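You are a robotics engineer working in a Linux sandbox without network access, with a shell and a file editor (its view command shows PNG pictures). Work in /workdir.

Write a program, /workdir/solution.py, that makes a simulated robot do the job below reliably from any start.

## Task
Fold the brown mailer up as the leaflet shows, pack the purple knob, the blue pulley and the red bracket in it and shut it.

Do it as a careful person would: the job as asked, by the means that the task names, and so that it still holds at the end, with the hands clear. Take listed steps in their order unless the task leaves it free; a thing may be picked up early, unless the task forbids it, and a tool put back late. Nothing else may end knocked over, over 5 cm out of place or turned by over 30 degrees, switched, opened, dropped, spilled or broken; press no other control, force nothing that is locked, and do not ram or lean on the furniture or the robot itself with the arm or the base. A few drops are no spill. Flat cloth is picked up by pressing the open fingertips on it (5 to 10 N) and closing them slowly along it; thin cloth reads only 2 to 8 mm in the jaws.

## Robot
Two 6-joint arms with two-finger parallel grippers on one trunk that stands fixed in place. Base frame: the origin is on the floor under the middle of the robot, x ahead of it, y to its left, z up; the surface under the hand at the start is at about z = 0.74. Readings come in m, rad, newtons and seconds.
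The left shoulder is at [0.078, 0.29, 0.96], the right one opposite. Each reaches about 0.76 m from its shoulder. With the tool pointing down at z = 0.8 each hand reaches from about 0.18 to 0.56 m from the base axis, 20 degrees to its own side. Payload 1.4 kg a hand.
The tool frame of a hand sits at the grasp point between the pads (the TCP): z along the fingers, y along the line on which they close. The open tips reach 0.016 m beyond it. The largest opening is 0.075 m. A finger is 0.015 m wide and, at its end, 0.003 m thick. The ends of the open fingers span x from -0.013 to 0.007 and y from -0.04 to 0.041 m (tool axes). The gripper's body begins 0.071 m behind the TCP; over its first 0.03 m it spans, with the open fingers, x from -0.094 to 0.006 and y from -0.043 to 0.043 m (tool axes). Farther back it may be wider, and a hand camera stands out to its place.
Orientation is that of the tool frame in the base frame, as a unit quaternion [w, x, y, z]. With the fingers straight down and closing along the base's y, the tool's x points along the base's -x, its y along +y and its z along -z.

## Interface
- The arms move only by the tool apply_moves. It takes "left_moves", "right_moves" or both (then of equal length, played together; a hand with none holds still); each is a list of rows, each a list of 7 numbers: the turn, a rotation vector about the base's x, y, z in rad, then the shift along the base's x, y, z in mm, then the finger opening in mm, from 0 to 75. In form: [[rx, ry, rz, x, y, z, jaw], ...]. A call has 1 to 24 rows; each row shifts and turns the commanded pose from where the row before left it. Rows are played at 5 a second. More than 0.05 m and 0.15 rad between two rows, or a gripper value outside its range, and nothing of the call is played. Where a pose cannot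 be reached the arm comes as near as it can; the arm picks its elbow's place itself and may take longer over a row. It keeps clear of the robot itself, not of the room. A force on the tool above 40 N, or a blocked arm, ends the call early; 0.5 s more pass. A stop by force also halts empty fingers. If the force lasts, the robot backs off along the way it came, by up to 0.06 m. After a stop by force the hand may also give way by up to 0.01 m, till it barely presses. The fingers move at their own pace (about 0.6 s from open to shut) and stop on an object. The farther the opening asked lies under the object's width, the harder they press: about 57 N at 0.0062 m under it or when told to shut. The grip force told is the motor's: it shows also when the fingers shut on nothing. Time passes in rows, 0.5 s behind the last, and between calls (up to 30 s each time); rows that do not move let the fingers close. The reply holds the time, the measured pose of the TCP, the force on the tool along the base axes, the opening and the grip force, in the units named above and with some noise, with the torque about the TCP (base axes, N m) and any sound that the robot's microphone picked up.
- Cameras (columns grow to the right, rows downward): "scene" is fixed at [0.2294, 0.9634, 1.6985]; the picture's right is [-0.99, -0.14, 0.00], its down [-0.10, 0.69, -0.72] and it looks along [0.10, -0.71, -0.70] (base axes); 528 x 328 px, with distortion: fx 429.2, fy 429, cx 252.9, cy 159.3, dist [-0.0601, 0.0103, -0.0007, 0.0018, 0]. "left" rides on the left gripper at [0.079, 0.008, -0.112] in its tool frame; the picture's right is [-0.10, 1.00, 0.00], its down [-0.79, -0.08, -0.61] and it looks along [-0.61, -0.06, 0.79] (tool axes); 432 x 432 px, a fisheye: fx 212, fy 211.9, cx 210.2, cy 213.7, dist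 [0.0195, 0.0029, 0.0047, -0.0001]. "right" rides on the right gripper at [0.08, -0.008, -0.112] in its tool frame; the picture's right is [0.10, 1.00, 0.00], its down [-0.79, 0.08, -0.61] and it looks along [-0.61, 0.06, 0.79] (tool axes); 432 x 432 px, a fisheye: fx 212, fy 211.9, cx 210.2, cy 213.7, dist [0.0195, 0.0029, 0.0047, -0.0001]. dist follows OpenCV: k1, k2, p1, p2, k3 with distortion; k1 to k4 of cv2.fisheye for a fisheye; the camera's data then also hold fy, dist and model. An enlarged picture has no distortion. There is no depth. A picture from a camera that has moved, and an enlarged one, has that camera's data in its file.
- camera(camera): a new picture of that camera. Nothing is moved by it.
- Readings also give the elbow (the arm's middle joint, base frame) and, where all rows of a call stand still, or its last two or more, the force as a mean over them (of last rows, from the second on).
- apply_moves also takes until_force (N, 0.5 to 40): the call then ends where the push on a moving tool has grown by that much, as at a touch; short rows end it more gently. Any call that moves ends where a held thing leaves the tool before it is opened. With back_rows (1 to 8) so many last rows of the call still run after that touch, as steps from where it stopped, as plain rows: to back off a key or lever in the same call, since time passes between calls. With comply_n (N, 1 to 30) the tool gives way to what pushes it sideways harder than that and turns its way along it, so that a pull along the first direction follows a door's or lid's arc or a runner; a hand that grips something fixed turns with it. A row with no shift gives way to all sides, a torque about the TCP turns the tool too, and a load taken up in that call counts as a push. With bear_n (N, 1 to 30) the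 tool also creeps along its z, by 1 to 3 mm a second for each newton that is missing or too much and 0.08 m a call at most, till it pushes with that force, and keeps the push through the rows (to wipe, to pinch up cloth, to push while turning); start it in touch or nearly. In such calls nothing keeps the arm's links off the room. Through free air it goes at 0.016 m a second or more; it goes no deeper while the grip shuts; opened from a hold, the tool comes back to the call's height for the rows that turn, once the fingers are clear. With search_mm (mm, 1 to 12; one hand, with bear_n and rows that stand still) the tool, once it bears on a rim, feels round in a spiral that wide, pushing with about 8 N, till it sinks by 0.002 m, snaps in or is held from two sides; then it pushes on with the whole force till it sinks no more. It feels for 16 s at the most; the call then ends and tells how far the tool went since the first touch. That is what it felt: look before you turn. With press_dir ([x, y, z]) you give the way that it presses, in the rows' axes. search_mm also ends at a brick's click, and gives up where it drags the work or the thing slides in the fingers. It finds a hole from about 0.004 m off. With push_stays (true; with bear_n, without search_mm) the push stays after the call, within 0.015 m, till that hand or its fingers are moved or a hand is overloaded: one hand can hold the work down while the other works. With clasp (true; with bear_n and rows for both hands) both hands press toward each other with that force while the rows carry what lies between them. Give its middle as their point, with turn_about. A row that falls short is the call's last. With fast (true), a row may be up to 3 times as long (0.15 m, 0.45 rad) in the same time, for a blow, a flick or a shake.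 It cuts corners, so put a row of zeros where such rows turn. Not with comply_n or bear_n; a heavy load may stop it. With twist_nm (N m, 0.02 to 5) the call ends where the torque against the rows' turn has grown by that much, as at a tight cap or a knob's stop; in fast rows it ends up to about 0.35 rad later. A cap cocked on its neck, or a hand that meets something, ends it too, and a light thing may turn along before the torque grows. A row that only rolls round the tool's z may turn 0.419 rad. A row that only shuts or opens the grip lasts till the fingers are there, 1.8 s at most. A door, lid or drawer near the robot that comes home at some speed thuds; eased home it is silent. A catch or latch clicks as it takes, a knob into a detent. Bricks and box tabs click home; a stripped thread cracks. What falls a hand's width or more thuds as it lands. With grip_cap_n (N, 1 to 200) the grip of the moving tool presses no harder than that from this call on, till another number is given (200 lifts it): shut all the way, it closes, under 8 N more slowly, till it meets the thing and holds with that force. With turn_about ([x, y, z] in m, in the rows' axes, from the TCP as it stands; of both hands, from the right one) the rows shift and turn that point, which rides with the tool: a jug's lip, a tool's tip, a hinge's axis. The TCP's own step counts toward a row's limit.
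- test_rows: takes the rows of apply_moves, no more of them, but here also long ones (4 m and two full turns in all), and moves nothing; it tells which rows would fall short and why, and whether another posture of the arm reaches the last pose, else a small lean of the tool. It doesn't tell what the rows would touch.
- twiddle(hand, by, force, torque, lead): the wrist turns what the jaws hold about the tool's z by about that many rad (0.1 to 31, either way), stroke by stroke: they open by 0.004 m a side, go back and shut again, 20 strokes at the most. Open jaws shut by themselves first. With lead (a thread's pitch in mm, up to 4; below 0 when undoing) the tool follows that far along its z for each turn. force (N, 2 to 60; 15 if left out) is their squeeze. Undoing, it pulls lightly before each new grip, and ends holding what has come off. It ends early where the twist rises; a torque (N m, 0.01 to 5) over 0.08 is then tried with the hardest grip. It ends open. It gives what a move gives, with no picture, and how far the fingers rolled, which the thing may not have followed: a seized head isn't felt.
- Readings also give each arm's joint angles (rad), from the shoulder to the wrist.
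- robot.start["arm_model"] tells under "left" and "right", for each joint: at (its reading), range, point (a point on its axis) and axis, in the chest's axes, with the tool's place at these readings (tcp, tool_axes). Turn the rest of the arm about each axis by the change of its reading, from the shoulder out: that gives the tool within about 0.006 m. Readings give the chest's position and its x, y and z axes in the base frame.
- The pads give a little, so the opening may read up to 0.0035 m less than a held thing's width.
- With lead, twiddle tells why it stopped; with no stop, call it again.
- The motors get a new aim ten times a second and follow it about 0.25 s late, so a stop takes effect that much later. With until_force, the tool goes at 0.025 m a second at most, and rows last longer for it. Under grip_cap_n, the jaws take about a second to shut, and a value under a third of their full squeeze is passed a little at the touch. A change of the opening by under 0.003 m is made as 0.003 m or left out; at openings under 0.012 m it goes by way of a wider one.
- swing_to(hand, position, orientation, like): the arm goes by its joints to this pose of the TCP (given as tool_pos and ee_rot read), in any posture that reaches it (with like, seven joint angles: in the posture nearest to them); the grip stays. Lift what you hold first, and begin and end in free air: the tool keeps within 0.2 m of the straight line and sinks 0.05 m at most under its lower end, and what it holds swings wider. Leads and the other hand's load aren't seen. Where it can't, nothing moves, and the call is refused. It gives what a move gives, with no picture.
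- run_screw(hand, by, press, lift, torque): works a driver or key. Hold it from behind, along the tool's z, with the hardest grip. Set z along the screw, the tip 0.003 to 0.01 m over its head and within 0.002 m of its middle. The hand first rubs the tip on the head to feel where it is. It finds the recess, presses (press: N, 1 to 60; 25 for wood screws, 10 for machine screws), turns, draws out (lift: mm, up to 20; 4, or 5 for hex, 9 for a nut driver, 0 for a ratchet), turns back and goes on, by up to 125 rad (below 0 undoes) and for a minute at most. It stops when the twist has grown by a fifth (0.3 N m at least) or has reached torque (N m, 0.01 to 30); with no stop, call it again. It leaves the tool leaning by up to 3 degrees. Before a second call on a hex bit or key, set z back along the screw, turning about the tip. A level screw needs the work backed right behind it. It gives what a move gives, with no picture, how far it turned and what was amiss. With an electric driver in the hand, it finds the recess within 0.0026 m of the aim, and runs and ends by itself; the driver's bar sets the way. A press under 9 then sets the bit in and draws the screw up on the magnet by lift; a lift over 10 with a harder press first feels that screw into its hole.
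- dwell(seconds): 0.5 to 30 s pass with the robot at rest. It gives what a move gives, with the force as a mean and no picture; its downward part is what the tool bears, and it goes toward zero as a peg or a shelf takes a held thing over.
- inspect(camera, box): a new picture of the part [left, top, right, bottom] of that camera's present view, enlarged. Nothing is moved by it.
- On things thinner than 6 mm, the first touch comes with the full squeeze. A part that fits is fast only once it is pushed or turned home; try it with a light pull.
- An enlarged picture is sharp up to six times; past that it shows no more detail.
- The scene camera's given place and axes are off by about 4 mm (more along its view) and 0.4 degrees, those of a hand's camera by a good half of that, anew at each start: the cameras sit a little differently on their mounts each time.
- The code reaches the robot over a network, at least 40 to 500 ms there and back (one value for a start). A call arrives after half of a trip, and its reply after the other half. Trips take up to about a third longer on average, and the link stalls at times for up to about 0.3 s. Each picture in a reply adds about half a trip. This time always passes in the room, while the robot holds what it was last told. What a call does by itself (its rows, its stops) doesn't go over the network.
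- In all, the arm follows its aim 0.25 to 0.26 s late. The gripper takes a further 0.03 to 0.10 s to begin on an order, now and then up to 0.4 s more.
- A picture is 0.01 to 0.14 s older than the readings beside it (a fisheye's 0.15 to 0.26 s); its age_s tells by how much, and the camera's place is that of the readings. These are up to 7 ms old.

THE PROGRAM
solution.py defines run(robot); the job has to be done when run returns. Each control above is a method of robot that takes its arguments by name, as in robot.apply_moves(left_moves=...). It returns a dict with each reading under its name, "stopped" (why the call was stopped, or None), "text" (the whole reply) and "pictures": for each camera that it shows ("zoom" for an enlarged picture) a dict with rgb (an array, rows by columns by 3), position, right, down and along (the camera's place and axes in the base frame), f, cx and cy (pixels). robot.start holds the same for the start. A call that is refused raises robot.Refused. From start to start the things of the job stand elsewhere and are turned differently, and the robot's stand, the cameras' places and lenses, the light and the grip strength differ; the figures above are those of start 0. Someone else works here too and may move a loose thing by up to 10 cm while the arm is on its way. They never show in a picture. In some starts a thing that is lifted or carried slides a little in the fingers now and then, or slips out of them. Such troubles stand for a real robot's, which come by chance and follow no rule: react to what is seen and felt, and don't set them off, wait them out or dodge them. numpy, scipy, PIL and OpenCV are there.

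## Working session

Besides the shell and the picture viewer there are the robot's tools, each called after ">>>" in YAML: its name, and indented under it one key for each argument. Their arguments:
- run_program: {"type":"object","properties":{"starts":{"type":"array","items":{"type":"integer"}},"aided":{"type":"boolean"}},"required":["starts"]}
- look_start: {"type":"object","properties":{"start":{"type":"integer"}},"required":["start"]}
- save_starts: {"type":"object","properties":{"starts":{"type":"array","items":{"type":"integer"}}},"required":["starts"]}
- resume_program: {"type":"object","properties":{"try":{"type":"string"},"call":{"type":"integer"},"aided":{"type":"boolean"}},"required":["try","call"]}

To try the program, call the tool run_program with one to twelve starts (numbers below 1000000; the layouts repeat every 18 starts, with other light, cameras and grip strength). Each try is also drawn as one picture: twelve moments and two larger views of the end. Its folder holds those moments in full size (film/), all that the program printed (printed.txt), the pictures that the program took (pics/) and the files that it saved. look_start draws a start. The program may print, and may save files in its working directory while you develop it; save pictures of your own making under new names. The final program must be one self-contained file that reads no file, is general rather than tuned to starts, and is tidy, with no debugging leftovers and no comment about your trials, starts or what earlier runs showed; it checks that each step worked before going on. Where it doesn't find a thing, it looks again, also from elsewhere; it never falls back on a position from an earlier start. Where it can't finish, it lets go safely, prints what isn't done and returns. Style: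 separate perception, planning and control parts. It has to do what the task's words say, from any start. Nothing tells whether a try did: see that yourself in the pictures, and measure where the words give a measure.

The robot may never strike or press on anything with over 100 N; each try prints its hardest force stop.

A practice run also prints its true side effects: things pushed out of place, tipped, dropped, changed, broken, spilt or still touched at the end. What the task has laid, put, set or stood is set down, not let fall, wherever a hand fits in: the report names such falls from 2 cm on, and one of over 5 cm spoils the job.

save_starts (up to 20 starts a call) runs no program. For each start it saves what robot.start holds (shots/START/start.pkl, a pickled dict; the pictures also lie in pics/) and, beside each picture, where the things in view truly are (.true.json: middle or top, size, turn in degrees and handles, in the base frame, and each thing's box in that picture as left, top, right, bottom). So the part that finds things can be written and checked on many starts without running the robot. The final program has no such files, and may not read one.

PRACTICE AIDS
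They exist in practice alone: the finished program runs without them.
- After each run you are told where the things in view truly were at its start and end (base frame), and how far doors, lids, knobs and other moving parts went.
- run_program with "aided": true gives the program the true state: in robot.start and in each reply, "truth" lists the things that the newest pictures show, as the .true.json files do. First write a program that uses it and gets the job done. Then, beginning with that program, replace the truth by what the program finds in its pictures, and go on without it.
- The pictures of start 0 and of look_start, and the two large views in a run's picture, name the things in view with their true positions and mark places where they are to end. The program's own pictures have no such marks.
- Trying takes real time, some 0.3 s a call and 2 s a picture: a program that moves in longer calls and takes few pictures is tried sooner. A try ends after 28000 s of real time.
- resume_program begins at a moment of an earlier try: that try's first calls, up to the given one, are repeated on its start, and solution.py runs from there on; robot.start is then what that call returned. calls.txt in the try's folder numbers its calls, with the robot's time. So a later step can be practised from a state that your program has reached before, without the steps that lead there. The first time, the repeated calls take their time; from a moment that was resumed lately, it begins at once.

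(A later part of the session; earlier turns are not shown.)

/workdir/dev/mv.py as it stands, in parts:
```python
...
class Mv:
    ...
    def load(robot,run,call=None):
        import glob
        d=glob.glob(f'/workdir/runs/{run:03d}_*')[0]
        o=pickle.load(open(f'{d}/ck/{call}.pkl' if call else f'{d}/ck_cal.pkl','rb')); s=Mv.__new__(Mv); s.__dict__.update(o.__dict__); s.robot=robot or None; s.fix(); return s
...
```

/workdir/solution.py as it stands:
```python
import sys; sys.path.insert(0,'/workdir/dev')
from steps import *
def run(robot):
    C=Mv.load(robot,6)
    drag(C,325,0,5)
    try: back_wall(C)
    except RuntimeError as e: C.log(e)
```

```bash
cd /workdir; cat dev/geo.py dev/mv.py dev/steps.py
```

```text
import numpy as np, cv2
from scipy.spatial.transform import Rotation as Rot
np.set_printoptions(precision=3,suppress=True,linewidth=200)
TABLE=740.0
THICK=2.8
def rotv(v): return Rot.from_rotvec(np.asarray(v,float)).as_matrix()
def vec(R): return Rot.from_matrix(R).as_rotvec()
def rx(d): return rotv([np.radians(d),0,0])
def ry(d): return rotv([0,np.radians(d),0])
def rz(d): return rotv([0,0,np.radians(d)])
def pose(R=None,p=(0,0,0)):
    T=np.eye(4)
    if R is not None: T[:3,:3]=R
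    T[:3,3]=p
    return T
def inv(T): return pose(T[:3,:3].T,-T[:3,:3].T@T[:3,3])
def app(T,P): return np.asarray(P,float)@T[:3,:3].T+T[:3,3]
def unit(v):
    v=np.asarray(v,float); return v/np.linalg.norm(v,axis=-1,keepdims=True)
def about(p,axis,ang):
    R=rotv(np.asarray(axis,float)*ang); p=np.asarray(p,float); return pose(R,p-R@p)
def quat(q): return Rot.from_quat([q[1],q[2],q[3],q[0]]).as_matrix()
def tool_read(r,h): return pose(quat(r[h+'_ee_rot']),1000*np.array(r[h+'_tool_pos']))

class Cam:
    def __init__(s,p):
        s.rgb=p['rgb']; s.f=np.array([p['f'],p.get('fy',p['f'])]); s.c=np.array([p['cx'],p['cy']])
        s.model=p.get('model','pin'); s.dist=np.array(p.get('dist',[0]*5),float)
        R=np.stack([p['right'],p['down'],p['along']],1); u,_,v=np.linalg.svd(R)
        s.T=pose(u@v,1000*np.array(p['position']))
    def proj_cam(s,X):
        X=np.asarray(X,float); k=s.dist
        if s.model=='fisheye':
            r=np.maximum(np.hypot(X[...,0],X[...,1]),1e-9); t=np.arctan2(r,X[...,2]); t2=t*t
            d=t*(1+t2*(k[0]+t2*(k[1]+t2*(k[2]+t2*k[3]))))
            xy=X[...,:2]*(d/r)[...,None]
        else:
            xy=X[...,:2]/np.maximum(X[...,2:],1e-6)
            if s.model=='radial':
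                x,y=xy[...,0],xy[...,1]; r2=x*x+y*y; g=1+r2*(k[0]+r2*(k[1]+r2*k[4]))
                xy=np.stack([x*g+2*k[2]*x*y+k[3]*(r2+2*x*x),y*g+k[2]*(r2+2*y*y)+2*k[3]*x*y],-1)
        return xy*s.f+s.c
    def proj(s,P,T=None): return s.proj_cam(app(inv(s.T if T is None else T),P))
    def rays(s,px):
        xy=(np.asarray(px,float)-s.c)/s.f; k=s.dist
        if s.model=='fisheye':
            d=np.maximum(np.linalg.norm(xy,axis=-1),1e-9); t=d.copy()
            for _ in range(8):
                t2=t*t; t=d/(1+t2*(k[0]+t2*(k[1]+t2*(k[2]+t2*k[3]))))
            return np.concatenate([xy*(np.sin(t)/d)[...,None],np.cos(t)[...,None]],-1)
        g=xy.copy()
        for _ in range(6):
            X=np.concatenate([g,np.ones(g.shape[:-1]+(1,))],-1)
            g=g+xy-(s.proj_cam(X)-s.c)/s.f
        return unit(np.concatenate([g,np.ones(g.shape[:-1]+(1,))],-1))
    def on_plane(s,px,z,T=None):
        T=s.T if T is None else T
        d=s.rays(px)@T[:3,:3].T
        return T[:3,3]+d*((z-T[2,3])/d[...,2])[...,None]

# panels: name -> (parent, hinge point, hinge axis, outline)
def _panels():
    P={}
    notch=[(-120+10.5*np.sin(a),10.5*np.cos(a)) for a in np.linspace(0,np.pi,7)]
    P['floor']=(None,None,None,[(-61.5,-98.2),(61.5,-98.2),(61.5,98.2),(-61.5,98.2)])
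    P['front']=('floor',(-61.5,0),(0,1),[(-61.5,-95.3),(-61.5,95.3),(-120,95.3)]+notch+[(-120,-95.3)])
    P['back']=('floor',(61.5,0),(0,-1),[(61.5,-95.3),(119.2,-95.3),(119.2,95.3),(61.5,95.3)])
    P['lid']=('back',(119,0),(0,-1),[(119.2,-87.3),(238.6,-87.3),(238.6,87.3),(119.2,87.3)])
    arc=[(269+22*np.sin(a),-60.7-22*np.cos(a)) for a in np.linspace(0,np.pi/2,5)]
    P['tuck']=('lid',(238.6,0),(0,-1),[(238.6,-82.7)]+arc+[(u,-v) for u,v in arc[::-1]]+[(238.6,82.7)])
    for n,s in (('L',1),('R',-1)):
        m=lambda pts:[(u,s*v) for u,v in (pts if s>0 else pts[::-1])]
        ear=[(64.8,95),(117.3,95),(115.3,127.8),(101.7,152.5),(68.7,152.5),(64.8,148.5)]
        P['bear'+n]=('back',(0,s*95),(s,0),m(ear))
        P['fear'+n]=('front',(0,s*95),(s,0),m([(-u-0.3,v) for u,v in ear[::-1]]))
        P['outer'+n]=('floor',(0,s*98.3),(s,0),m([(-61.5,98.2),(61.5,98.2),(63,103.5),(63,156.4),(-63,156.4),(-63,103.5)]))
        P['top'+n]=('outer'+n,(0,s*156.4),(s,0),m([(-58.7,156.4),(58.7,156.4),(58.7,163),(-58.7,163)]))
        P['inner'+n]=('top'+n,(0,s*163),(s,0),m([(-58.7,163),(58.7,163),(56,219),(44,219),(42,222.3),(22.7,222.3),(21,219),(-21,219),(-22.7,222.3),(-42,222.3),(-44,219),(-56,219)]))
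        P['wing'+n]=('lid',(0,s*87),(s,0),m([(122,87.3),(231.7,87.3),(215,136),(172.7,136),(157.7,128.5),(144.3,120),(134.3,112),(127.7,103.5),(123.7,95)]))
    return {k:(a,b,c,np.array(d,float)) for k,(a,b,c,d) in P.items()}
PANELS=_panels()
TRUE={'front':'front wall','back':'back wall','lid':'lid','tuck':'tuck flap'}
for n,w in (('L','left'),('R','right')):
    TRUE.update({'bear'+n:w+' back ear','fear'+n:w+' front ear','outer'+n:w+' outer wall','top'+n:w+' wall top','inner'+n:w+' inner wall','wing'+n:w+' lid wing'})
def panel_poses(ang):
    """box frame: origin on the table under the floor's middle; panels lie z=0..THICK"""
    T={}
    for k,(par,p,ax,_) in PANELS.items():
        T[k]=np.eye(4) if par is None else T[par]@about([p[0],p[1],THICK/2],[ax[0],ax[1],0],np.radians(ang.get(k,0)))
    return T
def truth_box(things):
    for t in things:
        if t['name']=='brown mailer':
            yaw=(t['yaw']+90+90)%180-90
            return pose(rz(yaw),[1000*t['centre'][0],1000*t['centre'][1],TABLE])
def outline_samples(step=6):
    pts=[];nrm=[]
    polys=[p[3].astype('f4') for p in PANELS.values()]
    for k,(_,_,_,poly) in PANELS.items():
        for a,b in zip(poly,np.roll(poly,-1,0)):
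            L=np.linalg.norm(b-a)
            if L<8: continue
            d=(b-a)/L; n=np.array([d[1],-d[0]]); m=max(1,int((L-4)/step))
            for t in (np.arange(m)+.5)/m:
                p=a+d*(2+t*(L-4))
                if all(cv2.pointPolygonTest(q,tuple(map(float,p+n*o)),False)<0 for q in polys for o in (2,5,9)):
                    pts.append([*p,THICK]);nrm.append([*n,0])
    return np.array(pts),np.array(nrm)

class Kin:
    def __init__(s,model,chest=(0,0,960)):
        idx=[0,1,3,4,5,6]; s.idx=idx
        s.q0=np.array(model['at'])[idx]; s.rng=np.array(model['range'])[idx]
        s.pt=1000*np.array(model['point'])[idx]+chest; s.ax=unit(np.array(model['axis'])[idx])
        R=np.array(model['tool_axes']).T; u,_,v=np.linalg.svd(R)
        s.T0=pose(u@v,1000*np.array(model['tcp'])+chest)
    def chain(s,q):
        T=np.eye(4); pts=[];axs=[]
        for i in range(6):
            pts.append(app(T,s.pt[i])); axs.append(T[:3,:3]@s.ax[i])
            T=T@about(s.pt[i],s.ax[i],q[i]-s.q0[i])
        return T@s.T0,np.array(pts),np.array(axs)
    def fk(s,q): return s.chain(q)[0]
    def jac(s,q):
        T,p,a=s.chain(q)
        return T,np.concatenate([np.cross(a,T[:3,3]-p),a],1).T
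    def ik(s,T,q=None,it=40,rng=None,at=(0,0,16.)):
        """nearest joints; at a limit the point `at` is kept and the turn gives way. Returns q, mm short, degrees short"""
        q=(s.q0 if q is None else np.array(q)).copy(); rng=s.rng if rng is None else rng; q=np.clip(q,*rng.T)
        W=np.array([1,1,1,25,25,25.]); goal=app(T,at)
        for _ in range(it):
            F,p,a=s.chain(q); tip=app(F,at); J=np.concatenate([np.cross(a,tip-p),a],1).T*W[:,None]
            e=np.r_[goal-tip,vec(T[:3,:3]@F[:3,:3].T)]*W; free=np.ones(6,bool)
            for _ in range(3):
                dq=np.zeros(6); A=J[:,free]; dq[free]=np.linalg.solve(A.T@A+2*np.eye(free.sum()),A.T@e)
                hit=((q<=rng[:,0]+1e-9)&(dq<0))|((q>=rng[:,1]-1e-9)&(dq>0))
                if not hit.any(): break
                free&=~hit
            if np.abs(dq).max()<2e-5: break
            q=np.clip(q+dq*min(1,0.25/np.abs(dq).max()),*rng.T)
        return q,(np.linalg.norm(e[:3]),np.degrees(np.linalg.norm(e[3:])/25))
from geo import *
from pnp import *
from body import *
from ctl import Arm, lerp, nsteps, DOWN, HANDS, SIDE, TIP, poly_dist
from scipy.spatial import cKDTree
import pickle,time,os
from collections import namedtuple
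OTHER={'left':'right','right':'left'}
STIFF=np.array([70,70,70,21,14,14.])
Aim=namedtuple('Aim','T jaw push step')
def attitude(yaw,lean=(0,0)):
    return rotv(np.radians([-lean[1],lean[0],0]))@rz(yaw)@DOWN
def low_corner(R,jaw):
    return min((R@[x,y,TIP])[2] for x in(-7,4) for y in(-jaw/2-2.5,jaw/2+2.5))
def aim(B,s,p,yaw=0,lean=(0,0),jaw=0,finger=0,push=(0,0,0),step=30):
    """p: fingertip in the box frame as the left hand sees it (s=-1 mirrors); z is that of the tip's lowest corner"""
    m=np.array([1,s,1]); R=attitude(s*yaw,(lean[0],s*lean[1])); f=s*finger
    at=np.array([-1.5,f*jaw/2,TIP]); ys=(at[1],at[1]+2.5*f) if f else (-jaw/2-2.5,jaw/2+2.5)
    t=np.array(p,float)*m-R@at; t[2]=p[2]-min((R@[x,y,TIP])[2] for x in(-7,4) for y in ys)
    return Aim(B@pose(R,t),jaw,B[:3,:3]@(np.array(push,float)*m),step)
class Mv:
    def __init__(s,robot):
        s.robot=robot; s.start=s.r=robot.start; s.arm={h:Arm(robot.start,h) for h in HANDS}; s.calls=0; s.truth={}; s.seen(robot.start); s.npic=0; s.pic=robot.start['pictures']['left']; s.fix()
    def fix(s):
        for a in s.arm.values():
            if not hasattr(a,'push'): a.push=np.zeros(3)
        if not hasattr(s,'ang'): s.ang={}
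    def __getstate__(s):
        d={k:v for k,v in s.__dict__.items() if k not in('robot','start','trace')}; d['r']={k:v for k,v in s.r.items() if k!='pictures'}; return d
    def auto(s):
        if s.robot: os.makedirs('ck',exist_ok=True); pickle.dump(s,open(f'ck/{s.calls}.pkl','wb'))
    @staticmethod
    def load(robot,run,call=None):
        import glob
        d=glob.glob(f'/workdir/runs/{run:03d}_*')[0]
        o=pickle.load(open(f'{d}/ck/{call}.pkl' if call else f'{d}/ck_cal.pkl','rb')); s=Mv.__new__(Mv); s.__dict__.update(o.__dict__); s.robot=robot or None; s.fix(); return s
    def log(s,*a):
        if s.robot:
            with open('log.txt','a') as f: print(f"[{s.calls} t{s.r.get('t',0):.0f}]",*a,file=f)
    def seen(s,r):
        s.fresh=[]
        for t in r.get('truth',[]): s.truth[t['name']]=t; s.fresh.append(t['name'])
    def angles(s):
        return {k:round(s.truth['brown mailer '+v]['now']) for k,v in TRUE.items() if 'brown mailer '+v in s.fresh}
    def call(s,name,**kw):
        if s.robot is None:
            s.calls+=1
            for a in s.arm.values(): a.q=a.qg.copy()
            return dict(s.r,pictures={c:s.pic for c in ('left','right','scene','zoom')},stopped=None)
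        r=getattr(s.robot,name)(**kw); s.calls+=1; s.seen(r)
        if 't' in r:
            s.r=r
            for h,a in s.arm.items(): a.q=a.kin.ik(tool_read(r,h),np.array(r[h+'_joint angles'])[a.kin.idx])[0]
            extra={k:v for k,v in r.items() if k not in('stopped','text','t','truth','pictures','chest position','chest axes') and not k.startswith(('left_','right_')) and 'joints allow' not in k and 'so far' not in k}
            if r['stopped'] or extra: s.log('!!',r['stopped'] or '',extra)
            if r['stopped'] and 'now the measured' in r['stopped']:
                for h,a in s.arm.items():
                    if h+'_moves' in kw: a.cmd=tool_read(r,h); a.qg=a.q.copy(); a.goal=a.true(); a.push=np.zeros(3)
        s.auto()
        return r
    def rows(s,h,aims):
        a=s.arm[h]; A=Aim(a.goal,a.jaw,a.push,0); out=[]
        for b in aims:
            n=max(nsteps(A.T,b.T,b.step,0.11),int(np.ceil(np.linalg.norm(b.push-A.push)/6)),int(np.ceil(abs(b.jaw-A.jaw)/25)))
            for t in np.arange(1,n+1)/n: out.append((lerp(A.T,b.T,t),A.jaw+(b.jaw-A.jaw)*t,A.push+(b.push-A.push)*t))
            A=b
        return out
    def move(s,aims,tag='',wait=0,**opt):
        paths={h:s.rows(h,v) for h,v in aims.items()}
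        n=max(len(p) for p in paths.values())+wait; rows={}; Q={}
        for h,p in paths.items():
            a=s.arm[h]; p=p+[p[-1]]*(n-len(p)); rows[h]=[]; ref=a.qg.copy(); q=a.qg; worst=(1,None); Q[h]=[]
            for T,jaw,push in p:
                q,e=a.solve(T,q); Q[h].append((q,jaw))
                if e[0]>3: raise RuntimeError(f'IK short {h} {e} {np.degrees(q)} {T[:3,3]}')
                if e[1]>worst[0]: worst=(round(e[1]),np.round(np.degrees(q)))
                d=q-ref; mv=np.abs(d)>np.radians(0.12); a.dir=np.where(mv,np.sign(d),a.dir*0.8); ref=np.where(mv,q,ref)
                F,pt,ax=a.kin.chain(q); bias=np.cross(ax,app(F,[0,0,TIP])-pt)@push/1000/STIFF
                C=a.kin.fk(np.clip(q+a.lag*a.dir+bias,*a.kin.rng.T))
                turn=vec(C[:3,:3]@a.cmd[:3,:3].T); sh=C[:3,3]-a.cmd[:3,3]
                k=min(1,0.148/max(np.linalg.norm(turn),1e-9),49.5/max(np.linalg.norm(sh),1e-9)); turn*=k; sh*=k
                a.cmd=pose(rotv(turn)@a.cmd[:3,:3],a.cmd[:3,3]+sh)
                rows[h].append([*map(float,turn),*map(float,sh),float(jaw)])
            a.goal,a.jaw,a.push=p[-1]; a.qg=q
            if worst[0]>1: s.log('IK lean',h,worst) if s.robot else print('   IK lean',h,worst)
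        if s.robot is None: s.clear(tag,Q,n)
        for k in range(0,n,24):
            r=s.call('apply_moves',**{h+'_moves':v[k:k+24] for h,v in rows.items()},**opt)
            if r['stopped']: break
        if tag and s.robot: s.status(tag,*aims)
        return r
    def cloud(s,h,q,jaw):
        a=s.arm[h]; H=hand_points(jaw); A=app(a.base,arm_points(a.kin,q+a.off(q)))
        return np.concatenate([app(a.true(q),H),A]),np.r_[H[:,2],np.full(len(A),-300)]
    def clear(s,tag,Q,n):
        m={}; PT=panel_poses(s.ang)
        def low(k,v): m[k]=min(m.get(k,1e9),v)
        for i in sorted(set(range(0,n,2))|{n-1}):
            cl={}
            for h in HANDS:
                q,jaw=Q[h][i] if h in Q else (s.arm[h].qg,s.arm[h].jaw); P,z=s.cloud(h,q,jaw); cl[h]=P
                if h in Q:
                    far=P[z<-25]; low(h[0]+'.tbl',far[:,2].min()-TABLE); low(h[0]+'.plat',np.hypot(np.maximum(P[:,0]-160,0),np.maximum(P[:,2]-850,0)).min())
                    for k,v in PANELS.items():
                        if k not in getattr(s,'touch',()): low(h[0]+'.'+k,poly_dist(app(inv(s.B@PT[k]),far),v[3]).min())
            low('hh',cKDTree(cl['left']).query(cl['right'])[0].min())
        lim=lambda k:35 if k.endswith('plat') else 25 if k=='hh' else 10
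        print(f'{tag or "-"} n{n}',' '.join(f'{k}:{v:.0f}' for k,v in m.items() if v<lim(k)),*[np.round(np.degrees(Q[h][-1][0])).astype(int).tolist() for h in Q if os.environ.get('Q')])
    def dwell(s,t,tag=''):
        s.call('dwell',seconds=t)
        if tag and s.robot: s.status(tag)
    def err(s,h):
        a=s.arm[h]; return app(a.true(),[0,0,TIP])-app(a.goal,[0,0,TIP])
    def level(s,h,z=0):
        """the lowest fingertip corner rests at height z over the table"""
        if s.robot is None: return
        a=s.arm[h]; T=a.true(); d=T[2,3]+low_corner(T[:3,:3],a.jaw)-TABLE-z
        a.x=a.x.copy(); a.x[8]-=d; a.apply(a.x); a.goal=a.true(a.qg); s.log('level',h,round(d,1)); s.auto()
    def status(s,tag,*hs):
        f=lambda v:','.join(f'{x:.0f}' for x in v); R=s.B[:3,:3].T
        o=' '.join(f"{h[0]}:e({f(R@s.err(h))}) F({f(R@s.r[h+'_wrist_force'])})"+(f" w{1000*s.r[h+'_grip_width']:.1f}" if abs(1000*s.r[h+'_grip_width']-s.arm[h].jaw)>1.5 else '') for h in hs)
        t=s.truth['brown mailer']; b=inv(s.B)@truth_box([t]); A=s.angles(); old=s.__dict__.setdefault('shown',{})
        ch={k:v for k,v in A.items() if abs(v-old.get(k,0))>1}; old.update(ch)
        s.log(tag,o,' '.join(f'{k}={v}' for k,v in ch.items()),f"box({f(b[:2,3])},{np.degrees(vec(b[:3,:3])[2]):.0f})",f"tilt{t['tilt']}" if t['tilt'] else '')
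    def locate(s):
        if s.robot: s.B=truth_box([s.truth['brown mailer']]); s.auto()
    def look(s,h): return Cam(s.call('camera',camera=h)['pictures'][h])
    def snap(s,name,at=(0,0,30),half=55):
        if s.robot is None: return
        x,y=s.scene.proj(app(s.B,at)); x=np.clip(x,half*1.5,528-half*1.5); y=np.clip(y,half,328-half)
        p=s.call('inspect',camera='scene',box=[int(x-half*1.5),int(y-half),int(x+half*1.5),int(y+half)])['pictures']['zoom']
        s.npic+=1; im=p['rgb'][:,:,::-1].copy(); cv2.putText(im,f'{s.calls} {name}',(4,16),0,0.55,(0,255,255),1,cv2.LINE_AA); cv2.imwrite(f's_{s.npic:03d}_{name}.png',im)
from mv import *
cosd=lambda a:np.cos(np.radians(a)); sind=lambda a:np.sin(np.radians(a))
def at(C,h,**fixed):
    return lambda p,**kw:aim(C.B,SIDE[h],p,**{**fixed,**kw})
def hold(C,h,u,v,force=15,**kw):
    f=at(C,h,**kw)
    return [f((u,v,25))],[f((u,v,THICK),step=10),f((u,v,THICK),push=(0,0,-force))]
def pry(C,h,hinge,out,R,rise=42,others=({},{}),yaw=0,finger=1,extra=(0,0),above=80):
    """lift the free edge that lies R beyond the hinge point in direction out"""
    o=np.array(out,float); f=at(C,h,yaw=yaw,lean=7*o+extra,jaw=60,finger=finger)
    P=lambda x,z:(*(np.array(hinge)+o*x),z); push=lambda a,b:(*(-a*o),-b)
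    C.move({h:[f(P(R+7,above)),f(P(R+7,15))],**others[0]})
    C.move({h:[f(P(R+7,0),step=8),f(P(R+7,0),push=push(0,4.5))],**others[1]},'touch'); C.level(h); C.locate()
    C.move({h:[f(P(R+5,0),push=push(1,3)),f(P(R+2,0),push=push(3,3)),f(P(R,0),push=push(5,3)),f(P(R,0),push=push(7,3))]},'edge')
    if C.robot and abs((C.B[:3,:3].T@C.err(h))[:2]@o)>4: raise RuntimeError('not seated')
    C.move({h:[f(P(R,0),push=push(5,0))]+[f(P(R*cosd(a),R*sind(a)),push=push(4,0),step=6) for a in np.linspace(0,rise,5)[1:]]},'carry')
    return f,P
def back_wall(C,h='left'):
    o=OTHER[h]
    up,down=hold(C,o,-35,15,yaw=-70,lean=(-10,30),jaw=20)
    C.touch=('wingL','lid','back','tuck','bearL')
    f,P=pry(C,h,(185,87),(0,1),49,45,({o:up},{o:down}),extra=(-8,0),above=60)
    w=at(C,h,lean=(-5,48))
    C.move({h:[f(P(60,40),step=12),w((185,152,30)),w((185,146,3),step=8)]},'ready')
    C.move({h:[w((185,112,3),step=6)]},'wedge')
    arc=lambda a,r,v,**kw:w((61.5+r*cosd(a),v,r*sind(a)),step=10,**kw)
    C.move({h:[arc(10,120,100),arc(25,110,88)]},'a25'); C.snap('a25',(100,50,40))
    C.move({h:[arc(40,90,80),arc(55,72,78)]},'a55'); C.snap('a55',(100,50,40))
    C.move({h:[arc(70,60,76),arc(85,52,76)]},'a85')
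    C.move({h:[arc(100,50,76),arc(115,50,76)]},'a115'); C.snap('a115',(30,0,60))
    C.move({h:[arc(128,50,76),arc(140,50,76)]},'a140'); C.snap('a140',(30,0,60))
    C.dwell(2)
    C.move({h:[arc(110,50,76),arc(80,55,76),arc(50,70,80),w((110,170,60))]},'free')
def drag(C,x,y,yaw,u=10,force=8):
    goal=pose(rz(yaw),[x,y,TABLE]); kw=dict(yaw=-90,lean=(0,25),jaw=10)
    P=lambda B,z,**k:{h:[aim(B,SIDE[h],(u,80,z),**kw,**k)] for h in HANDS}
    join=lambda *ds:{h:sum((d[h] for d in ds),[]) for h in HANDS}
    C.touch=('floor',)
    C.move(join(P(C.B,70),P(C.B,20),P(C.B,THICK,step=9),P(C.B,THICK,push=(0,0,-force))),'press')
    way={h:unit(app(goal,[u,78*s,0])-app(C.B,[u,78*s,0]))@goal[:3,:3]*[1,s,1] for h,s in SIDE.items()}
    mid=lerp(C.B,goal,0.1)
    C.move({h:[aim(B,s,(u,80,THICK),push=force*(0.4*way[h]-[0,0,1]),step=10,**kw) for B in (mid,goal)] for h,s in SIDE.items()},'drag')
    C.move(join(P(goal,THICK,push=(0,0,-force)),P(goal,THICK),P(goal,40)))
    C.B=goal; C.status('off') if C.robot else 0; C.locate()
```

```bash
cd /workdir; cat dev/ctl.py dev/pnp.py dev/body.py; ls start0 start0/pics shots/13; cat runs/016*/log.txt
```

```text
from geo import *
from pnp import *
from scipy.optimize import least_squares
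import pickle,time,os
DOWN=np.array([[-1.,0,0],[0,1,0],[0,0,-1]])
HANDS=('left','right'); SIDE={'left':1,'right':-1}
TIP=16.
def lerp(A,B,t):
    return pose(rotv(t*vec(B[:3,:3]@A[:3,:3].T))@A[:3,:3],A[:3,3]+t*(B[:3,3]-A[:3,3]))
def nsteps(A,B,mm=40,rad=0.13):
    return max(1,int(np.ceil(max(np.linalg.norm(B[:3,3]-A[:3,3])/mm,np.linalg.norm(vec(B[:3,:3]@A[:3,:3].T))/rad))))
P6=lambda x:pose(rotv(np.radians(x[3:])),x[:3])
class Arm:
    SAG=np.array([0,0.05,0.05,0.6,1.4,0])
    SIG=np.array([.3,.3,.4,4,4,4, 20,20,20,.6,.6,1.5, 2,2,4,.3,.3,.4])
    def __init__(s,start,h):
        s.h=h; s.kin=Kin(start['arm_model'][h]); s.x=np.zeros(18); s.obs=[]
        rd=tool_read(start,h); s.M=inv(rd)@Cam(start['pictures'][h]).T
        s.cmd=rd.copy(); s.q=s.kin.ik(rd)[0]; s.jaw=75.; s.goal=rd.copy(); s.qg=s.q.copy()
        s.lag=np.radians([.35,.8,.8,.6,.45,.45]); s.dir=np.zeros(6); s.bias=np.zeros(6); s.apply(s.x)
    def apply(s,x):
        s.x=x; b=pose(None,s.kin.pt[0]); s.base=b@P6(x[6:12])@inv(b); s.mount=s.M@P6(x[12:])
    def gt(s,q):
        T,p,a=s.kin.chain(q)
        c=np.array([(p[1]+p[2])/2,(p[2]+p[3])/2,(p[3]+p[4])/2,p[4],app(T,[-40,0,-110])]); m=np.array([1.4,1,.45,.4,.75])*9.81e-3
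        d=c[None]-p[:,None]; t=(-d[...,1]*a[:,None,0]+d[...,0]*a[:,None,1])*m
        return np.sum(t*(np.arange(1,6)[None]>=np.arange(6)[:,None]),1)
    def off(s,q): return np.radians(s.x[:6]+s.SAG*s.gt(q))
    def true(s,q=None):
        q=s.q if q is None else q
        return s.base@s.kin.fk(q+s.off(q))
    def solve(s,T,q):
        for _ in range(2):
            o=s.off(q); qt,e=s.kin.ik(inv(s.base)@T,q+o,rng=s.kin.rng+o[:,None]+[0.05,-0.05]); q=qt-o
        return q,e
    def fit(s):
        G=[np.radians(s.SAG*s.gt(q)) for q,_ in s.obs]
        def res(x):
            s.apply(x); r=[]
            for (q,C),g in zip(s.obs,G):
                F=s.base@s.kin.fk(q+np.radians(x[:6])+g); T=C@inv(s.mount)
                r.append(np.r_[(T[:3,3]-F[:3,3])/1.0,np.degrees(vec(T[:3,:3]@F[:3,:3].T))/0.2])
            return np.r_[np.ravel(r),x/s.SIG]
        o=least_squares(res,s.x,x_scale=s.SIG); s.apply(o.x)
        s.goal=s.true(s.qg)
        return o.fun[:-18].reshape(-1,6)
class Ctl:
    def __init__(s,robot):
        s.robot=robot; s.start=s.r=robot.start; s.arm={h:Arm(robot.start,h) for h in HANDS}; s.calls=0; s.truth={}; s.seen(robot.start); s.trace=[]; s.npic=0; s.pic=robot.start['pictures']['left']
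    def __getstate__(s):
        d={k:v for k,v in s.__dict__.items() if k not in('robot','start','trace')}; d['r']={k:v for k,v in s.r.items() if k!='pictures'}; return d
    def auto(s):
        if s.robot: os.makedirs('ck',exist_ok=True); pickle.dump(s,open(f'ck/{s.calls}.pkl','wb'))
    def save(s,name):
        if s.robot: pickle.dump(s,open(f'ck_{name}.pkl','wb'))
        s.log('CHECKPOINT',name,'call',s.calls)
    @staticmethod
    def load(robot,path):
        s=pickle.load(open(path,'rb')); s.robot=robot; s.trace=[]; return s
    def log(s,*a):
        with open('log.txt' if s.robot else '/dev/stdout','a') as f: print(f"[{s.calls} t={s.r.get('t',0):.0f} w={time.strftime('%M:%S')}]",*a,file=f)
    def seen(s,r):
        s.fresh=[]
        for t in r.get('truth',[]): s.truth[t['name']]=t; s.fresh.append(t['name'])
    def angles(s,*names):
        return {k:round(s.truth['brown mailer '+v]['now'],1) for k,v in TRUE.items() if 'brown mailer '+v in s.fresh and (k in names or (not names and abs(s.truth['brown mailer '+v]['now'])>0.5))}
    def boxnow(s):
        t=s.truth['brown mailer']; return (t['centre'],t['yaw'],t['tilt'])
    def call(s,name,**kw):
        if s.robot is None:
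            s.calls+=1
            for a in s.arm.values(): a.q=a.qg.copy()
            return dict(s.r,pictures={c:s.pic for c in ('left','right','scene','zoom')},stopped=None)
        r=getattr(s.robot,name)(**kw); s.calls+=1; s.seen(r)
        if 't' in r:
            s.r=r
            for h,a in s.arm.items(): a.q=a.kin.ik(tool_read(r,h),np.array(r[h+'_joint angles'])[a.kin.idx])[0]
            extra={k:v for k,v in r.items() if k not in('stopped','text','t','truth','pictures','chest position','chest axes') and not k.startswith(('left_','right_')) and 'joints allow' not in k and 'so far' not in k}
            if r['stopped'] or extra: s.log('!!',r['stopped'] or extra)
            if r['stopped'] and 'now the measured' in r['stopped']:
                for h,a in s.arm.items():
                    if h+'_moves' in kw: a.cmd=tool_read(r,h); a.qg=a.q.copy(); a.goal=a.true()
        return r
    def play(s,paths,ff=True,**opt):
        """paths: hand -> list of (true pose, jaw)"""
        n=max(len(p) for p in paths.values()); rows={}
        for h,p in paths.items():
            a=s.arm[h]; p=list(p)+[p[-1]]*(n-len(p)); rows[h]=[]; ref=a.q.copy(); q=a.qg; worst=(1,None)
            for T,jaw in p:
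                q,e=a.solve(T,q)
                if e[0]>3: raise RuntimeError(f'IK short {h} {e} {np.degrees(q)} {T[:3,3]}')
                if e[1]>worst[0]: worst=(round(e[1]),np.round(np.degrees(q)))
                d=q-ref; mv=np.abs(d)>np.radians(0.12); a.dir=np.where(mv,np.sign(d),a.dir*0.8); ref=np.where(mv,q,ref)
                qc=np.clip(q+(a.lag*a.dir if ff else 0)+a.bias,*a.kin.rng.T); C=a.kin.fk(qc); a.qc=qc
                turn=vec(C[:3,:3]@a.cmd[:3,:3].T); sh=C[:3,3]-a.cmd[:3,3]
                k=min(1,0.148/max(np.linalg.norm(turn),1e-9),49.5/max(np.linalg.norm(sh),1e-9)); turn*=k; sh*=k
                a.cmd=pose(rotv(turn)@a.cmd[:3,:3],a.cmd[:3,3]+sh)
                rows[h].append([*map(float,turn),*map(float,sh),float(jaw)])
            a.goal,a.jaw,a.qg=p[-1][0],p[-1][1],q
            if worst[0]>1: s.log('IK lean',h,worst)
        for k in range(0,n,24):
            r=s.call('apply_moves',**{h+'_moves':v[k:k+24] for h,v in rows.items()},**opt)
            if r['stopped']: break
        s.auto()
        return r
    def line(s,h,T,jaw=None,mm=35,rad=0.11,frm=None):
        a=s.arm[h]; A=a.goal if frm is None else frm; n=nsteps(A,T,mm,rad)
        return [(lerp(A,T,(k+1)/n),a.jaw if jaw is None else jaw) for k in range(n)]
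    def via(s,h,Ts,jaw=None,mm=35,rad=0.11):
        out=[]; A=s.arm[h].goal
        for T in Ts: out+=s.line(h,T,jaw,mm,rad,A); A=T
        return out
    def go(s,h,*Ts,jaw=None,mm=35,rad=0.11,**opt): return s.play({h:s.via(h,Ts,jaw,mm,rad)},**opt)
    def err(s,h):
        a=s.arm[h]; return app(a.true(),[0,0,TIP])-app(a.goal,[0,0,TIP])
    def look(s,h):
        return Cam(s.call('camera',camera=h)['pictures'][h])
    def snap(s,name,cam='scene',at=None,half=45):
        if at is None: p=s.call('camera',camera=cam)['pictures'][cam]
        else:
            c=s.scene if cam=='scene' else None
            x,y=c.proj(at); x=np.clip(x,half*1.6,528-half*1.6); y=np.clip(y,half,328-half)
            p=s.call('inspect',camera=cam,box=[int(x-half*1.6),int(y-half),int(x+half*1.6),int(y+half)])['pictures']['zoom']
        if s.robot is None: return p
        s.npic+=1; im=p['rgb'][:,:,::-1].copy(); cv2.putText(im,name,(4,16),0,0.55,(0,255,255),1,cv2.LINE_AA); cv2.imwrite(f's_{s.npic:03d}_{name}.png',im); return p
    def calib_shot(s,h,cam=None):
        a=s.arm[h]; cam=cam or s.look(h)
        if s.robot is None: return
        q=a.kin.ik(cam.T@inv(a.M),a.q)[0]
        Tcb,n,e=fit_flat(cam,inv(a.true(q)@a.mount)@s.B)
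        C=s.B@inv(Tcb); d=(C@inv(a.mount))[:3,3]-a.true(q)[:3,3]
        if n>60 and e<0.3: a.obs.append((q,C)); r=a.fit()
        s.log('calib',h,n,round(e,2),'pred err',np.round(d,1),np.round(a.x,1))
def tip_pose(R,p,at=(0,0,TIP)):
    return pose(R,np.asarray(p,float)-R@np.asarray(at,float))
def hand_R(yaw,lean=0,to=0):
    """yaw: where the blade's back points (0 = ahead); the tip is leaned by lean degrees toward azimuth to"""
    return rz(to)@ry(-lean)@rz(-to)@rz(yaw)@DOWN
PARK={'left':pose(rz(-20)@DOWN,[300,330,1020]),'right':pose(rz(20)@DOWN,[300,-330,1020])}
def calibrate(C):
    for h in HANDS: C.calib_shot(h,Cam(C.start['pictures'][h]))
    views=[((20,110,120),-10,25,-90),((10,120,110),-90,10,0),((30,130,130),-60,45,-80),((20,100,130),-30,8,180),((60,110,120),30,25,0)]
    for p,yaw,lean,to in views:
        C.play({h:C.line(h,pose(hand_R(s*yaw,lean,s*to),app(C.B,np.array(p)*[1,s,1]))) for h,s in SIDE.items()})
        for h in HANDS: C.calib_shot(h)
def status(C,tag,*hs):
    s=' '.join(f"{h[0]}:tip{np.round(app(inv(C.B)@C.arm[h].true(),[0,0,TIP]),1)} err{np.round(C.B[:3,:3].T@C.err(h),1)} F{np.round(C.B[:3,:3].T@C.r[h+'_wrist_force'])}" for h in hs)
    t=C.truth['brown mailer']; b=inv(C.B)@truth_box([t])
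    C.log(tag,s,C.angles(),'box',np.round(b[:2,3]),round(np.degrees(vec(b[:3,:3])[2])),t['tilt'])
def bp(C,p,yaw,lean=0,to=0,at=(0,0,TIP)):
    return C.B@tip_pose(hand_R(yaw,lean,to),p,at)
from body import *
from scipy.spatial import cKDTree
def poly_dist(P,poly):
    a=poly; d=np.roll(poly,-1,0)-a; w=P[:,None,:2]-a; t=np.clip((w*d).sum(-1)/(d*d).sum(-1),0,1)
    e=np.linalg.norm(w-t[...,None]*d,axis=-1).min(1)
    cross=((w[...,1]<0)!=(w[...,1]<d[:,1]))&(w[...,0]<d[:,0]*w[...,1]/np.where(d[:,1]==0,1e-9,d[:,1]))
    e[cross.sum(1)%2==1]=0
    return np.hypot(e,np.maximum(np.abs(P[:,2]-THICK/2)-THICK/2,0))
def cloud(C,h,T,jaw):
    a=C.arm[h]; q,e=a.solve(T,a.kin.ik(T,np.radians([30,30,90,50,90,0]))[0]); T=a.true(q); H=hand_points(jaw)
    A=app(a.base,arm_points(a.kin,q+a.off(q)))
    return np.concatenate([app(T,H),A]),np.r_[H[:,2],np.full(len(A),-300)],q,e
def check(C,tag,ang,**hs):
    out=[tag]; cl={}
    PT=panel_poses(ang)
    for h,(T,jaw) in hs.items():
        P,z,q,e=cloud(C,h,T,jaw); cl[h]=P; far=z<-15
        d={k:poly_dist(app(inv(C.B@PT[k]),P[far]),v[3]).min() for k,v in PANELS.items()}
        pl=np.hypot(np.maximum(P[:,0]-160,0),np.maximum(P[:,2]-850,0)).min()
        out.append(f"{h[0]} q{np.round(np.degrees(q)).astype(int).tolist()} e{e[1]:.0f} tbl{P[far,2].min()-TABLE:.0f} plat{pl:.0f} "+' '.join(f'{k}:{v:.0f}' for k,v in d.items() if v<15))
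    if len(cl)==2: out.append(f"hh{cKDTree(cl['left']).query(cl['right'])[0].min():.0f}")
    print(' | '.join(out))
def render(C,ang,views=((200,30),(270,20),(180,89)),size=420,**hs):
    PT=panel_poses(ang); ims=[]
    for az,el in views:
        V=np.array([[0,1,0],[0,0,-1],[-1,0,0]])@ry(el)@rz(-az); im=np.full((size,size,3),255,np.uint8); sc=size/620; items=[]
        pr=lambda P:(P-[40,0,90])@V.T*sc+[size/2,size/2,0]
        for k,v in PANELS.items():
            Q=pr(app(PT[k],np.c_[v[3],np.full(len(v[3]),THICK/2)])); cv2.fillPoly(im,[np.int32(Q[:,:2])],(170,205,230)); items.append(Q)
        for Q in items: cv2.polylines(im,[np.int32(Q[:,:2])],True,(30,60,110),1)
        for h,(T,jaw) in hs.items():
            for p in pr(app(inv(C.B),cloud(C,h,T,jaw)[0])): cv2.circle(im,(int(p[0]),int(p[1])),0,(0,0,200) if h=='left' else (200,0,0),1)
        ims.append(im)
    return np.hstack(ims)
def HR(yaw,side=0,fore=0):
    """yaw: azimuth of the blade's back; fore: tip leans toward the blade's back; side: tip leans to its left (tool +y)"""
    return rz(yaw)@rx(side)@ry(-fore)@DOWN
def hp(C,p,yaw,side=0,fore=0,y=0,x=None):
    if x is None: x=4 if fore>3 else -7 if fore<-3 else -1.5
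    return C.B@tip_pose(HR(yaw,side,fore),p,(x,y,TIP))
def route(C,h,pts,mm=12,rad=0.08):
    """pts: (T,jaw[,mm])"""
    a=C.arm[h]; A,j0=a.goal,a.jaw; out=[]
    for p in pts:
        T,j=p[0],p[1]; n=nsteps(A,T,p[2] if len(p)>2 else mm,rad)
        out+=[(lerp(A,T,(k+1)/n),j0+(j-j0)*(k+1)/n) for k in range(n)]; A,j0=T,j
    return out
def fork(C,H,az,a,r,lean,J,flip=1,dz=0,fore=0):
    """outer pad's tip edge at angle a, radius r from hinge point H; az: outward azimuth"""
    o=rz(az)[:,0]; p=np.asarray(H,float)+r*(np.cos(np.radians(a))*o+[0,0,np.sin(np.radians(a))])+[0,0,dz]
    return hp(C,p,az-90*flip,-lean*flip,fore,flip*J/2),J
from geo import *
OP,ON=outline_samples()
def sample(img,xy):
    return cv2.remap(img,xy[...,0].astype('f4'),xy[...,1].astype('f4'),cv2.INTER_LINEAR,borderMode=cv2.BORDER_CONSTANT)
def edge_hits(cam,img,P,N,Tcb,reach):
    X=app(Tcb,P); p=cam.proj_cam(X); d=np.cross(N,[0,0,1]); t=cam.proj_cam(app(Tcb,P+d))-p; t=unit(t); n=np.stack([t[:,1],-t[:,0]],1)
    n*=np.sign(np.sum(n*(cam.proj_cam(app(Tcb,P+N))-p),1))[:,None]
    o=np.arange(-reach-4,reach+4.01,0.5)
    S=sample(img,p[:,None]+n[:,None]*o[None,:,None])
    R=S[...,0]; hue=(S[...,0]-S[...,1])/(S[...,0]+S[...,1]+10); yel=(S[...,1]-S[...,2])/(S[...,1]+S[...,2]+10)
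    g=(R[:,6:-10]-R[:,10:-6]); card=(hue[:,:-16]>0.02)&(hue[:,:-16]<0.25)&(yel[:,:-16]>0.05); green=hue[:,16:]<-0.06
    g=g*card*green; k=g.argmax(1); i=np.arange(len(k)); ok=(g[i,k]>12)&(k>0)&(k<g.shape[1]-1)
    G=(R[:,6:-10]-R[:,10:-6]); k=np.clip(k,1,g.shape[1]-2); a,b,c=G[i,k-1],G[i,k],G[i,k+1]
    off=o[8:-8][k]+0.5*np.clip(0.5*(a-c)/np.minimum(a-2*b+c,-1e-6),-1,1)
    return ok,p+n*off[:,None],n
def fit_flat(cam,Tcb,reaches=(25,20,12,8,5,3,3)):
    img=cv2.GaussianBlur(cam.rgb.astype('f4'),(0,0),0.7)
    for reach in reaches:
        ok,q,n=edge_hits(cam,img,OP,ON,Tcb,reach)
        P,q,n=OP[ok],q[ok],n[ok]
        if len(P)<15: return Tcb,0,9
        for _ in range(4):
            f=lambda x:np.sum((cam.proj_cam(app(Tcb@pose(rotv(x[3:]/200),x[:3]),P))-q)*n,1)
            r=f(np.zeros(6)); J=np.stack([(f(e*.01)-r)/.01 for e in np.eye(6)],1)
            w=1/(1+(r/(0.25*reach))**2)
            x=-np.linalg.solve(J.T@(J*w[:,None])+1e-3*reach*np.eye(6),J.T@(w*r))
            Tcb=Tcb@pose(rotv(x[3:]/200),x[:3])
    return Tcb,len(P),np.median(np.abs(r))
def draw(cam,Tcb,ang={},scale=2,im=None,col=(0,255,255)):
    if im is None: im=cv2.resize(cam.rgb[:,:,::-1],None,fx=scale,fy=scale,interpolation=cv2.INTER_CUBIC)
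    T=panel_poses(ang)
    for k,(_,_,_,poly) in PANELS.items():
        pts=np.concatenate([np.linspace(a,b,6)[:-1] for a,b in zip(poly,np.roll(poly,-1,0))])
        px=(cam.proj_cam(app(Tcb@T[k],np.c_[pts,np.full(len(pts),THICK)]))+.5)*scale-.5
        cv2.polylines(im,[np.clip(px*8,-1e5,1e5).astype(np.int32)],True,col,1,cv2.LINE_AA,3)
    return im
if __name__=='__main__':
    import pickle,json
    for s in range(18):
        d=pickle.load(open(f'shots/{s}/start.pkl','rb'))
        th=sum([json.load(open(f'shots/{s}/pics/000_{c}.true.json'))['things'] for c in ['scene','left','right']],[])
        B=truth_box(th)
        for h in ['left','right']:
            cam=Cam(d['pictures'][h]); Tcb,n,e=fit_flat(cam,inv(cam.T)@B)
            C=B@inv(Tcb); D=C@inv(cam.T); tool=tool_read(d,h)
            print(s,h,n,round(e,2),'cam err',C[:3,3]-cam.T[:3,3],'rot',np.degrees(vec(D[:3,:3])),'tcp err',(D@tool)[:3,3]-tool[:3,3])
from geo import *
def _box(x,y,z,step=14):
    g=[np.linspace(a,b,max(2,int(np.ceil((b-a)/step))+1)) for a,b in (x,y,z)]
    P=np.stack(np.meshgrid(*g,indexing='ij'),-1); m=np.ones(P.shape[:3],bool); m[1:-1,1:-1,1:-1]=False
    return P[m]
def _tube(a,b,r,step=16):
    a,b=np.array(a,float),np.array(b,float); d=unit(b-a); e=unit(np.cross(d,[0.31,0.57,0.76])); f=np.cross(d,e)
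    t=np.linspace(0,2*np.pi,max(6,int(2*np.pi*r/step)),endpoint=False); ring=r*(np.cos(t)[:,None]*e+np.sin(t)[:,None]*f)
    n=max(2,int(np.linalg.norm(b-a)/step)+2)
    return np.concatenate([(np.linspace(a,b,n)[:,None]+ring).reshape(-1,3),[a,b]])
def _finger():
    z=np.array([16,8,0,-10,-20,-30,-41,-47,-60.]); back=np.array([-7,-15,-23,-32,-42,-52,-70,-92,-92.]); th=np.array([2.5,4,5.5,9,13,18,22,24,24])
    return np.array([(x,y,zz) for zz,b,t in zip(z,back,th) for x in np.linspace(b,5,int((5-b)/10)+2) for y in (0,t)])
FINGER=_finger()
PALM=np.concatenate([_box((-96,8),(-45,45),(-96,-71)),_tube((-44,0,-96),(-44,0,-196),30),_box((-14,75),(-14,14),(-128,-116)),_box((66,98),(-24,24),(-138,-100))])
RAIL=_box((-92,6),(-46,36),(-71,-61),20)
def hand_points(jaw):
    f=np.concatenate([FINGER,RAIL])+[0,jaw/2,0]
    return np.concatenate([f,f*[1,-1,1],PALM])
def arm_points(kin,q):
    T,p,a=kin.chain(q); W=app(T,[-44,0,-166]); d=unit(p[4]-W)
    return np.concatenate([_tube(W+20*d,W+85*d,31,22),_tube(p[3]-35*a[3],p[3]+35*a[3],33,22),_tube(p[3],W+45*d,25,22),_tube(p[2],p[3],33,30),_tube(p[2]-45*a[2],p[2]+45*a[2],40,30),_tube(p[1],p[2],35,30)])
shots/13:
pics
start.pkl

start0:
pics

start0/pics:
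000_left.json
000_left.png
000_right.json
000_right.png
000_scene.json
000_scene.png
[18 t28] press l:e(-4,2,1) F(0,1,12) r:e(-3,-3,1) F(-1,-2,12)  box(0,0,0) 
[19 t31] drag l:e(22,1,3) F(6,2,8) r:e(8,-3,1) F(2,-1,6)  box(-16,0,4) 
[20 t32] off   box(25,-2,-7) 
[22 t38] touch l:e(-4,1,-0) F(3,-1,6) r:e(-2,-6,0) F(-6,-3,23)  box(1,0,0) 
[22 t38] level left -0.0
[23 t40] edge l:e(-7,-7,1) F(1,5,2)  box(0,0,0) 
[23 t40] not seated
```

View /workdir/start0/pics/000_scene.png

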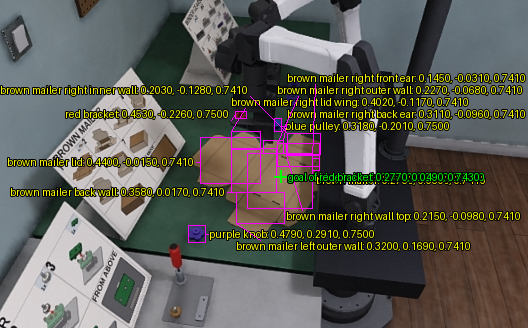

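```bash
cd /workdir; ls view pics | head -60; ls runs/016_start13 runs/012_start13 runs/003_start1; cat shots/13/pics/000_scene.true.json | python3 -c "
import json,sys
d=json.load(sys.stdin)
for t in d['things']: print(t)
" | cut -c1-330
```

```text
pics:

view:
a.png
b.png
left0.png
left1.png
rect_raw.png
right0.png
right1.png
scene0.png
scene1.png
runs/003_start1:
calls.txt
film
film.png
pics
printed.txt
solution.py
zooms.pkl

runs/012_start13:
calls.txt
ck
film
film.png
log.txt
printed.txt
solution.py

runs/016_start13:
calls.txt
ck
film
film.png
log.txt
printed.txt
solution.py
{'name': 'brown mailer', 'centre': [0.369, -0.002, 0.741], 'size': [0.196, 0.123, 0.003], 'yaw': -97.0, 'tilt': 0, 'foot_top_z': [0.74, 0.743], 'box': [232, 167, 298, 237]}
{'name': 'purple knob', 'centre': [0.638, 0.151, 0.75], 'size': [0.044, 0.046, 0.02], 'yaw': -125.0, 'tilt': 0, 'foot_top_z': [0.74, 0.76], 'box': [138, 222, 158, 241]}
{'name': 'brown mailer inside', 'top': [0.373, -0.003, 0.743], 'size': [0.152, 0.096], 'yaw': -97.0}
{'name': 'blue pulley', 'centre': [0.572, -0.274, 0.75], 'size': [0.042, 0.042, 0.02], 'yaw': 41.0, 'tilt': 0, 'foot_top_z': [0.74, 0.759], 'box': [210, 115, 224, 129]}
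{'name': 'red bracket', 'centre': [0.464, -0.272, 0.75], 'size': [0.044, 0.044, 0.02], 'yaw': 70.0, 'tilt': 0, 'foot_top_z': [0.74, 0.76], 'box': [241, 118, 259, 131]}
{'name': 'brown mailer left front ear', 'centre': [0.296, 0.13, 0.741], 'handles': [[0.302, 0.152, 0.741]], 'moves': 'turns', 'axis': [0.99, -0.12, 0.0], 'pivot': [0.29, 0.103, 0.741], 'now': -0.0, 'shut_open': [90.0, 0.0], 'box': [277, 235, 305, 261]}
{'name': 'brown mailer front wall', 'centre': [0.28, 0.009, 0.741], 'moves': 'turns', 'axis': [0.12, 0.99, 0.0], 'pivot': [0.308, 0.005, 0.741], 'now': 0.0, 'shut_open': [90.0, 0.0], 'box': [282, 177, 317, 242]}
{'name': 'bearing plate', 'centre': [0.37, -0.47, 0.744], 'size': [0.188, 0.044, 0.009], 'yaw': -90.0, 'tilt': 0, 'foot_top_z': [0.74, 0.749], 'box': [277, 89, 285, 109]}
{'name': 'brown mailer left outer wall', 'centre': [0.385, 0.124, 0.741], 'moves': 'turns', 'axis': [0.99, -0.12, 0.0], 'pivot': [0.381, 0.095, 0.741], 'now': 0.0, 'shut_open': [90.0, 0.0], 'box': [224, 223, 281, 257]}
{'name': 'brown mailer left wall top', 'centre': [0.389, 0.157, 0.741], 'moves': 'turns', 'axis': [0.99, -0.12, 0.0], 'pivot': [0.388, 0.153, 0.741], 'now': 0.0, 'shut_open': [90.0, 0.0], 'box': [225, 243, 274, 259]}
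{'name': 'brown mailer left inner wall', 'centre': [0.393, 0.188, 0.741], 'handles': [[0.395, 0.209, 0.741]], 'moves': 'turns', 'axis': [0.99, -0.12, 0.0], 'pivot': [0.389, 0.16, 0.741], 'now': 0.0, 'shut_open': [90.0, 0.0], 'box': [217, 246, 273, 282]}
{'name': 'spacer tube', 'centre': [0.456, -0.502, 0.763], 'size': [0.016, 0.016, 0.04], 'yaw': -90.0, 'tilt': 0, 'foot_top_z': [0.743, 0.783]}
{'name': 'spacer tube', 'centre': [0.456, -0.45, 0.763], 'size': [0.016, 0.016, 0.04], 'yaw': -90.0, 'tilt': 0, 'foot_top_z': [0.743, 0.783], 'box': [258, 85, 263, 97]}
{'name': 'brown mailer left back ear', 'centre': [0.473, 0.108, 0.741], 'handles': [[0.471, 0.131, 0.741]], 'moves': 'turns', 'axis': [0.99, -0.12, 0.0], 'pivot': [0.471, 0.081, 0.741], 'now': 0.0, 'shut_open': [90.0, 0.0], 'box': [208, 216, 232, 241]}
{'name': 'brown mailer right front ear', 'centre': [0.266, -0.113, 0.741], 'handles': [[0.267, -0.135, 0.741]], 'moves': 'turns', 'axis': [-0.99, 0.12, 0.0], 'pivot': [0.267, -0.085, 0.741], 'now': -0.0, 'shut_open': [90.0, 0.0]}
{'name': 'brown mailer back wall', 'centre': [0.459, -0.013, 0.741], 'moves': 'turns', 'axis': [-0.12, -0.99, 0.0], 'pivot': [0.43, -0.01, 0.741], 'now': -0.0, 'shut_open': [90.0, 0.0], 'box': [211, 163, 255, 223]}
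```

View /workdir/shots/13/pics/000_left.png

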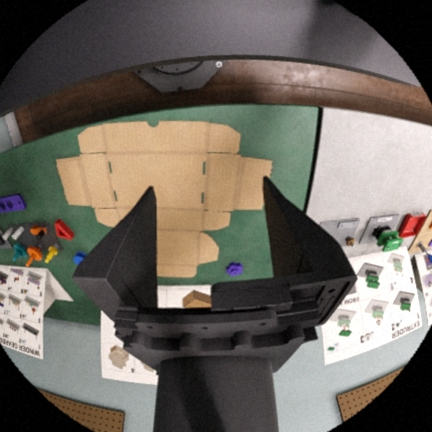

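```bash
cd /workdir; ls runs/003_start1/pics runs/002_start1/pics | head -70; cat runs/003_start1/solution.py | head -60
```

```text
runs/002_start1/pics:
000_left.json
000_left.png
000_right.json
000_right.png
000_scene.json
000_scene.png
001_zoom.json
001_zoom.png
002_zoom.json
002_zoom.png
003_zoom.json
003_zoom.png
004_zoom.json
004_zoom.png
005_zoom.json
005_zoom.png
006_zoom.json
006_zoom.png
007_zoom.json
007_zoom.png
008_zoom.json
008_zoom.png
009_zoom.json
009_zoom.png

runs/003_start1/pics:
000_left.json
000_left.png
000_right.json
000_right.png
000_scene.json
000_scene.png
001_zoom.json
001_zoom.png
002_zoom.json
002_zoom.png
003_zoom.json
003_zoom.png
004_zoom.json
004_zoom.png
005_zoom.json
005_zoom.png
006_zoom.json
006_zoom.png
007_zoom.json
007_zoom.png
import json, numpy as np, pickle, sys, os
def run(robot):
    print(os.getcwd(), sys.path)
    out=[]
    for box in ([195,140,283,195],[195,180,283,235],[225,215,313,280],[280,195,385,260],[290,140,385,200],[250,140,338,195],[250,175,338,230]):
        r=robot.inspect(camera='scene',box=box)
        out.append(r['pictures']['zoom'])
    pickle.dump(out,open('zooms.pkl','wb'))
    import time
    for k in range(3):
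        r=robot.apply_moves(left_moves=[[0,0,0,0,0,0,75]]*2)
        print(r['t'],r['left_tool_pos'])
    r=robot.apply_moves(left_moves=[[0,0,0,20,0,0,75]]*2);print(r['t'],r['left_tool_pos'])
    for k in range(3):
        r=robot.apply_moves(left_moves=[[0,0,0,0,0,0,75]]*2)
        print(r['t'],r['left_tool_pos'])
    for k in range(8):
        r=robot.apply_moves(left_moves=[[0,0,0,-1,0,0,75]]*2)
        print(r['t'],r['left_tool_pos'],r['left_wrist_force'],len(r['truth']))
    for k in range(8):
        r=robot.apply_moves(left_moves=[[0,0,0,0,0,-1,75]]*2)
        print(r['t'],r['left_tool_pos'],r['left_wrist_force'],len(r['truth']))
    r=robot.test_rows(left_moves=[[0,0,0,500,0,0,75]]); print(r)
```

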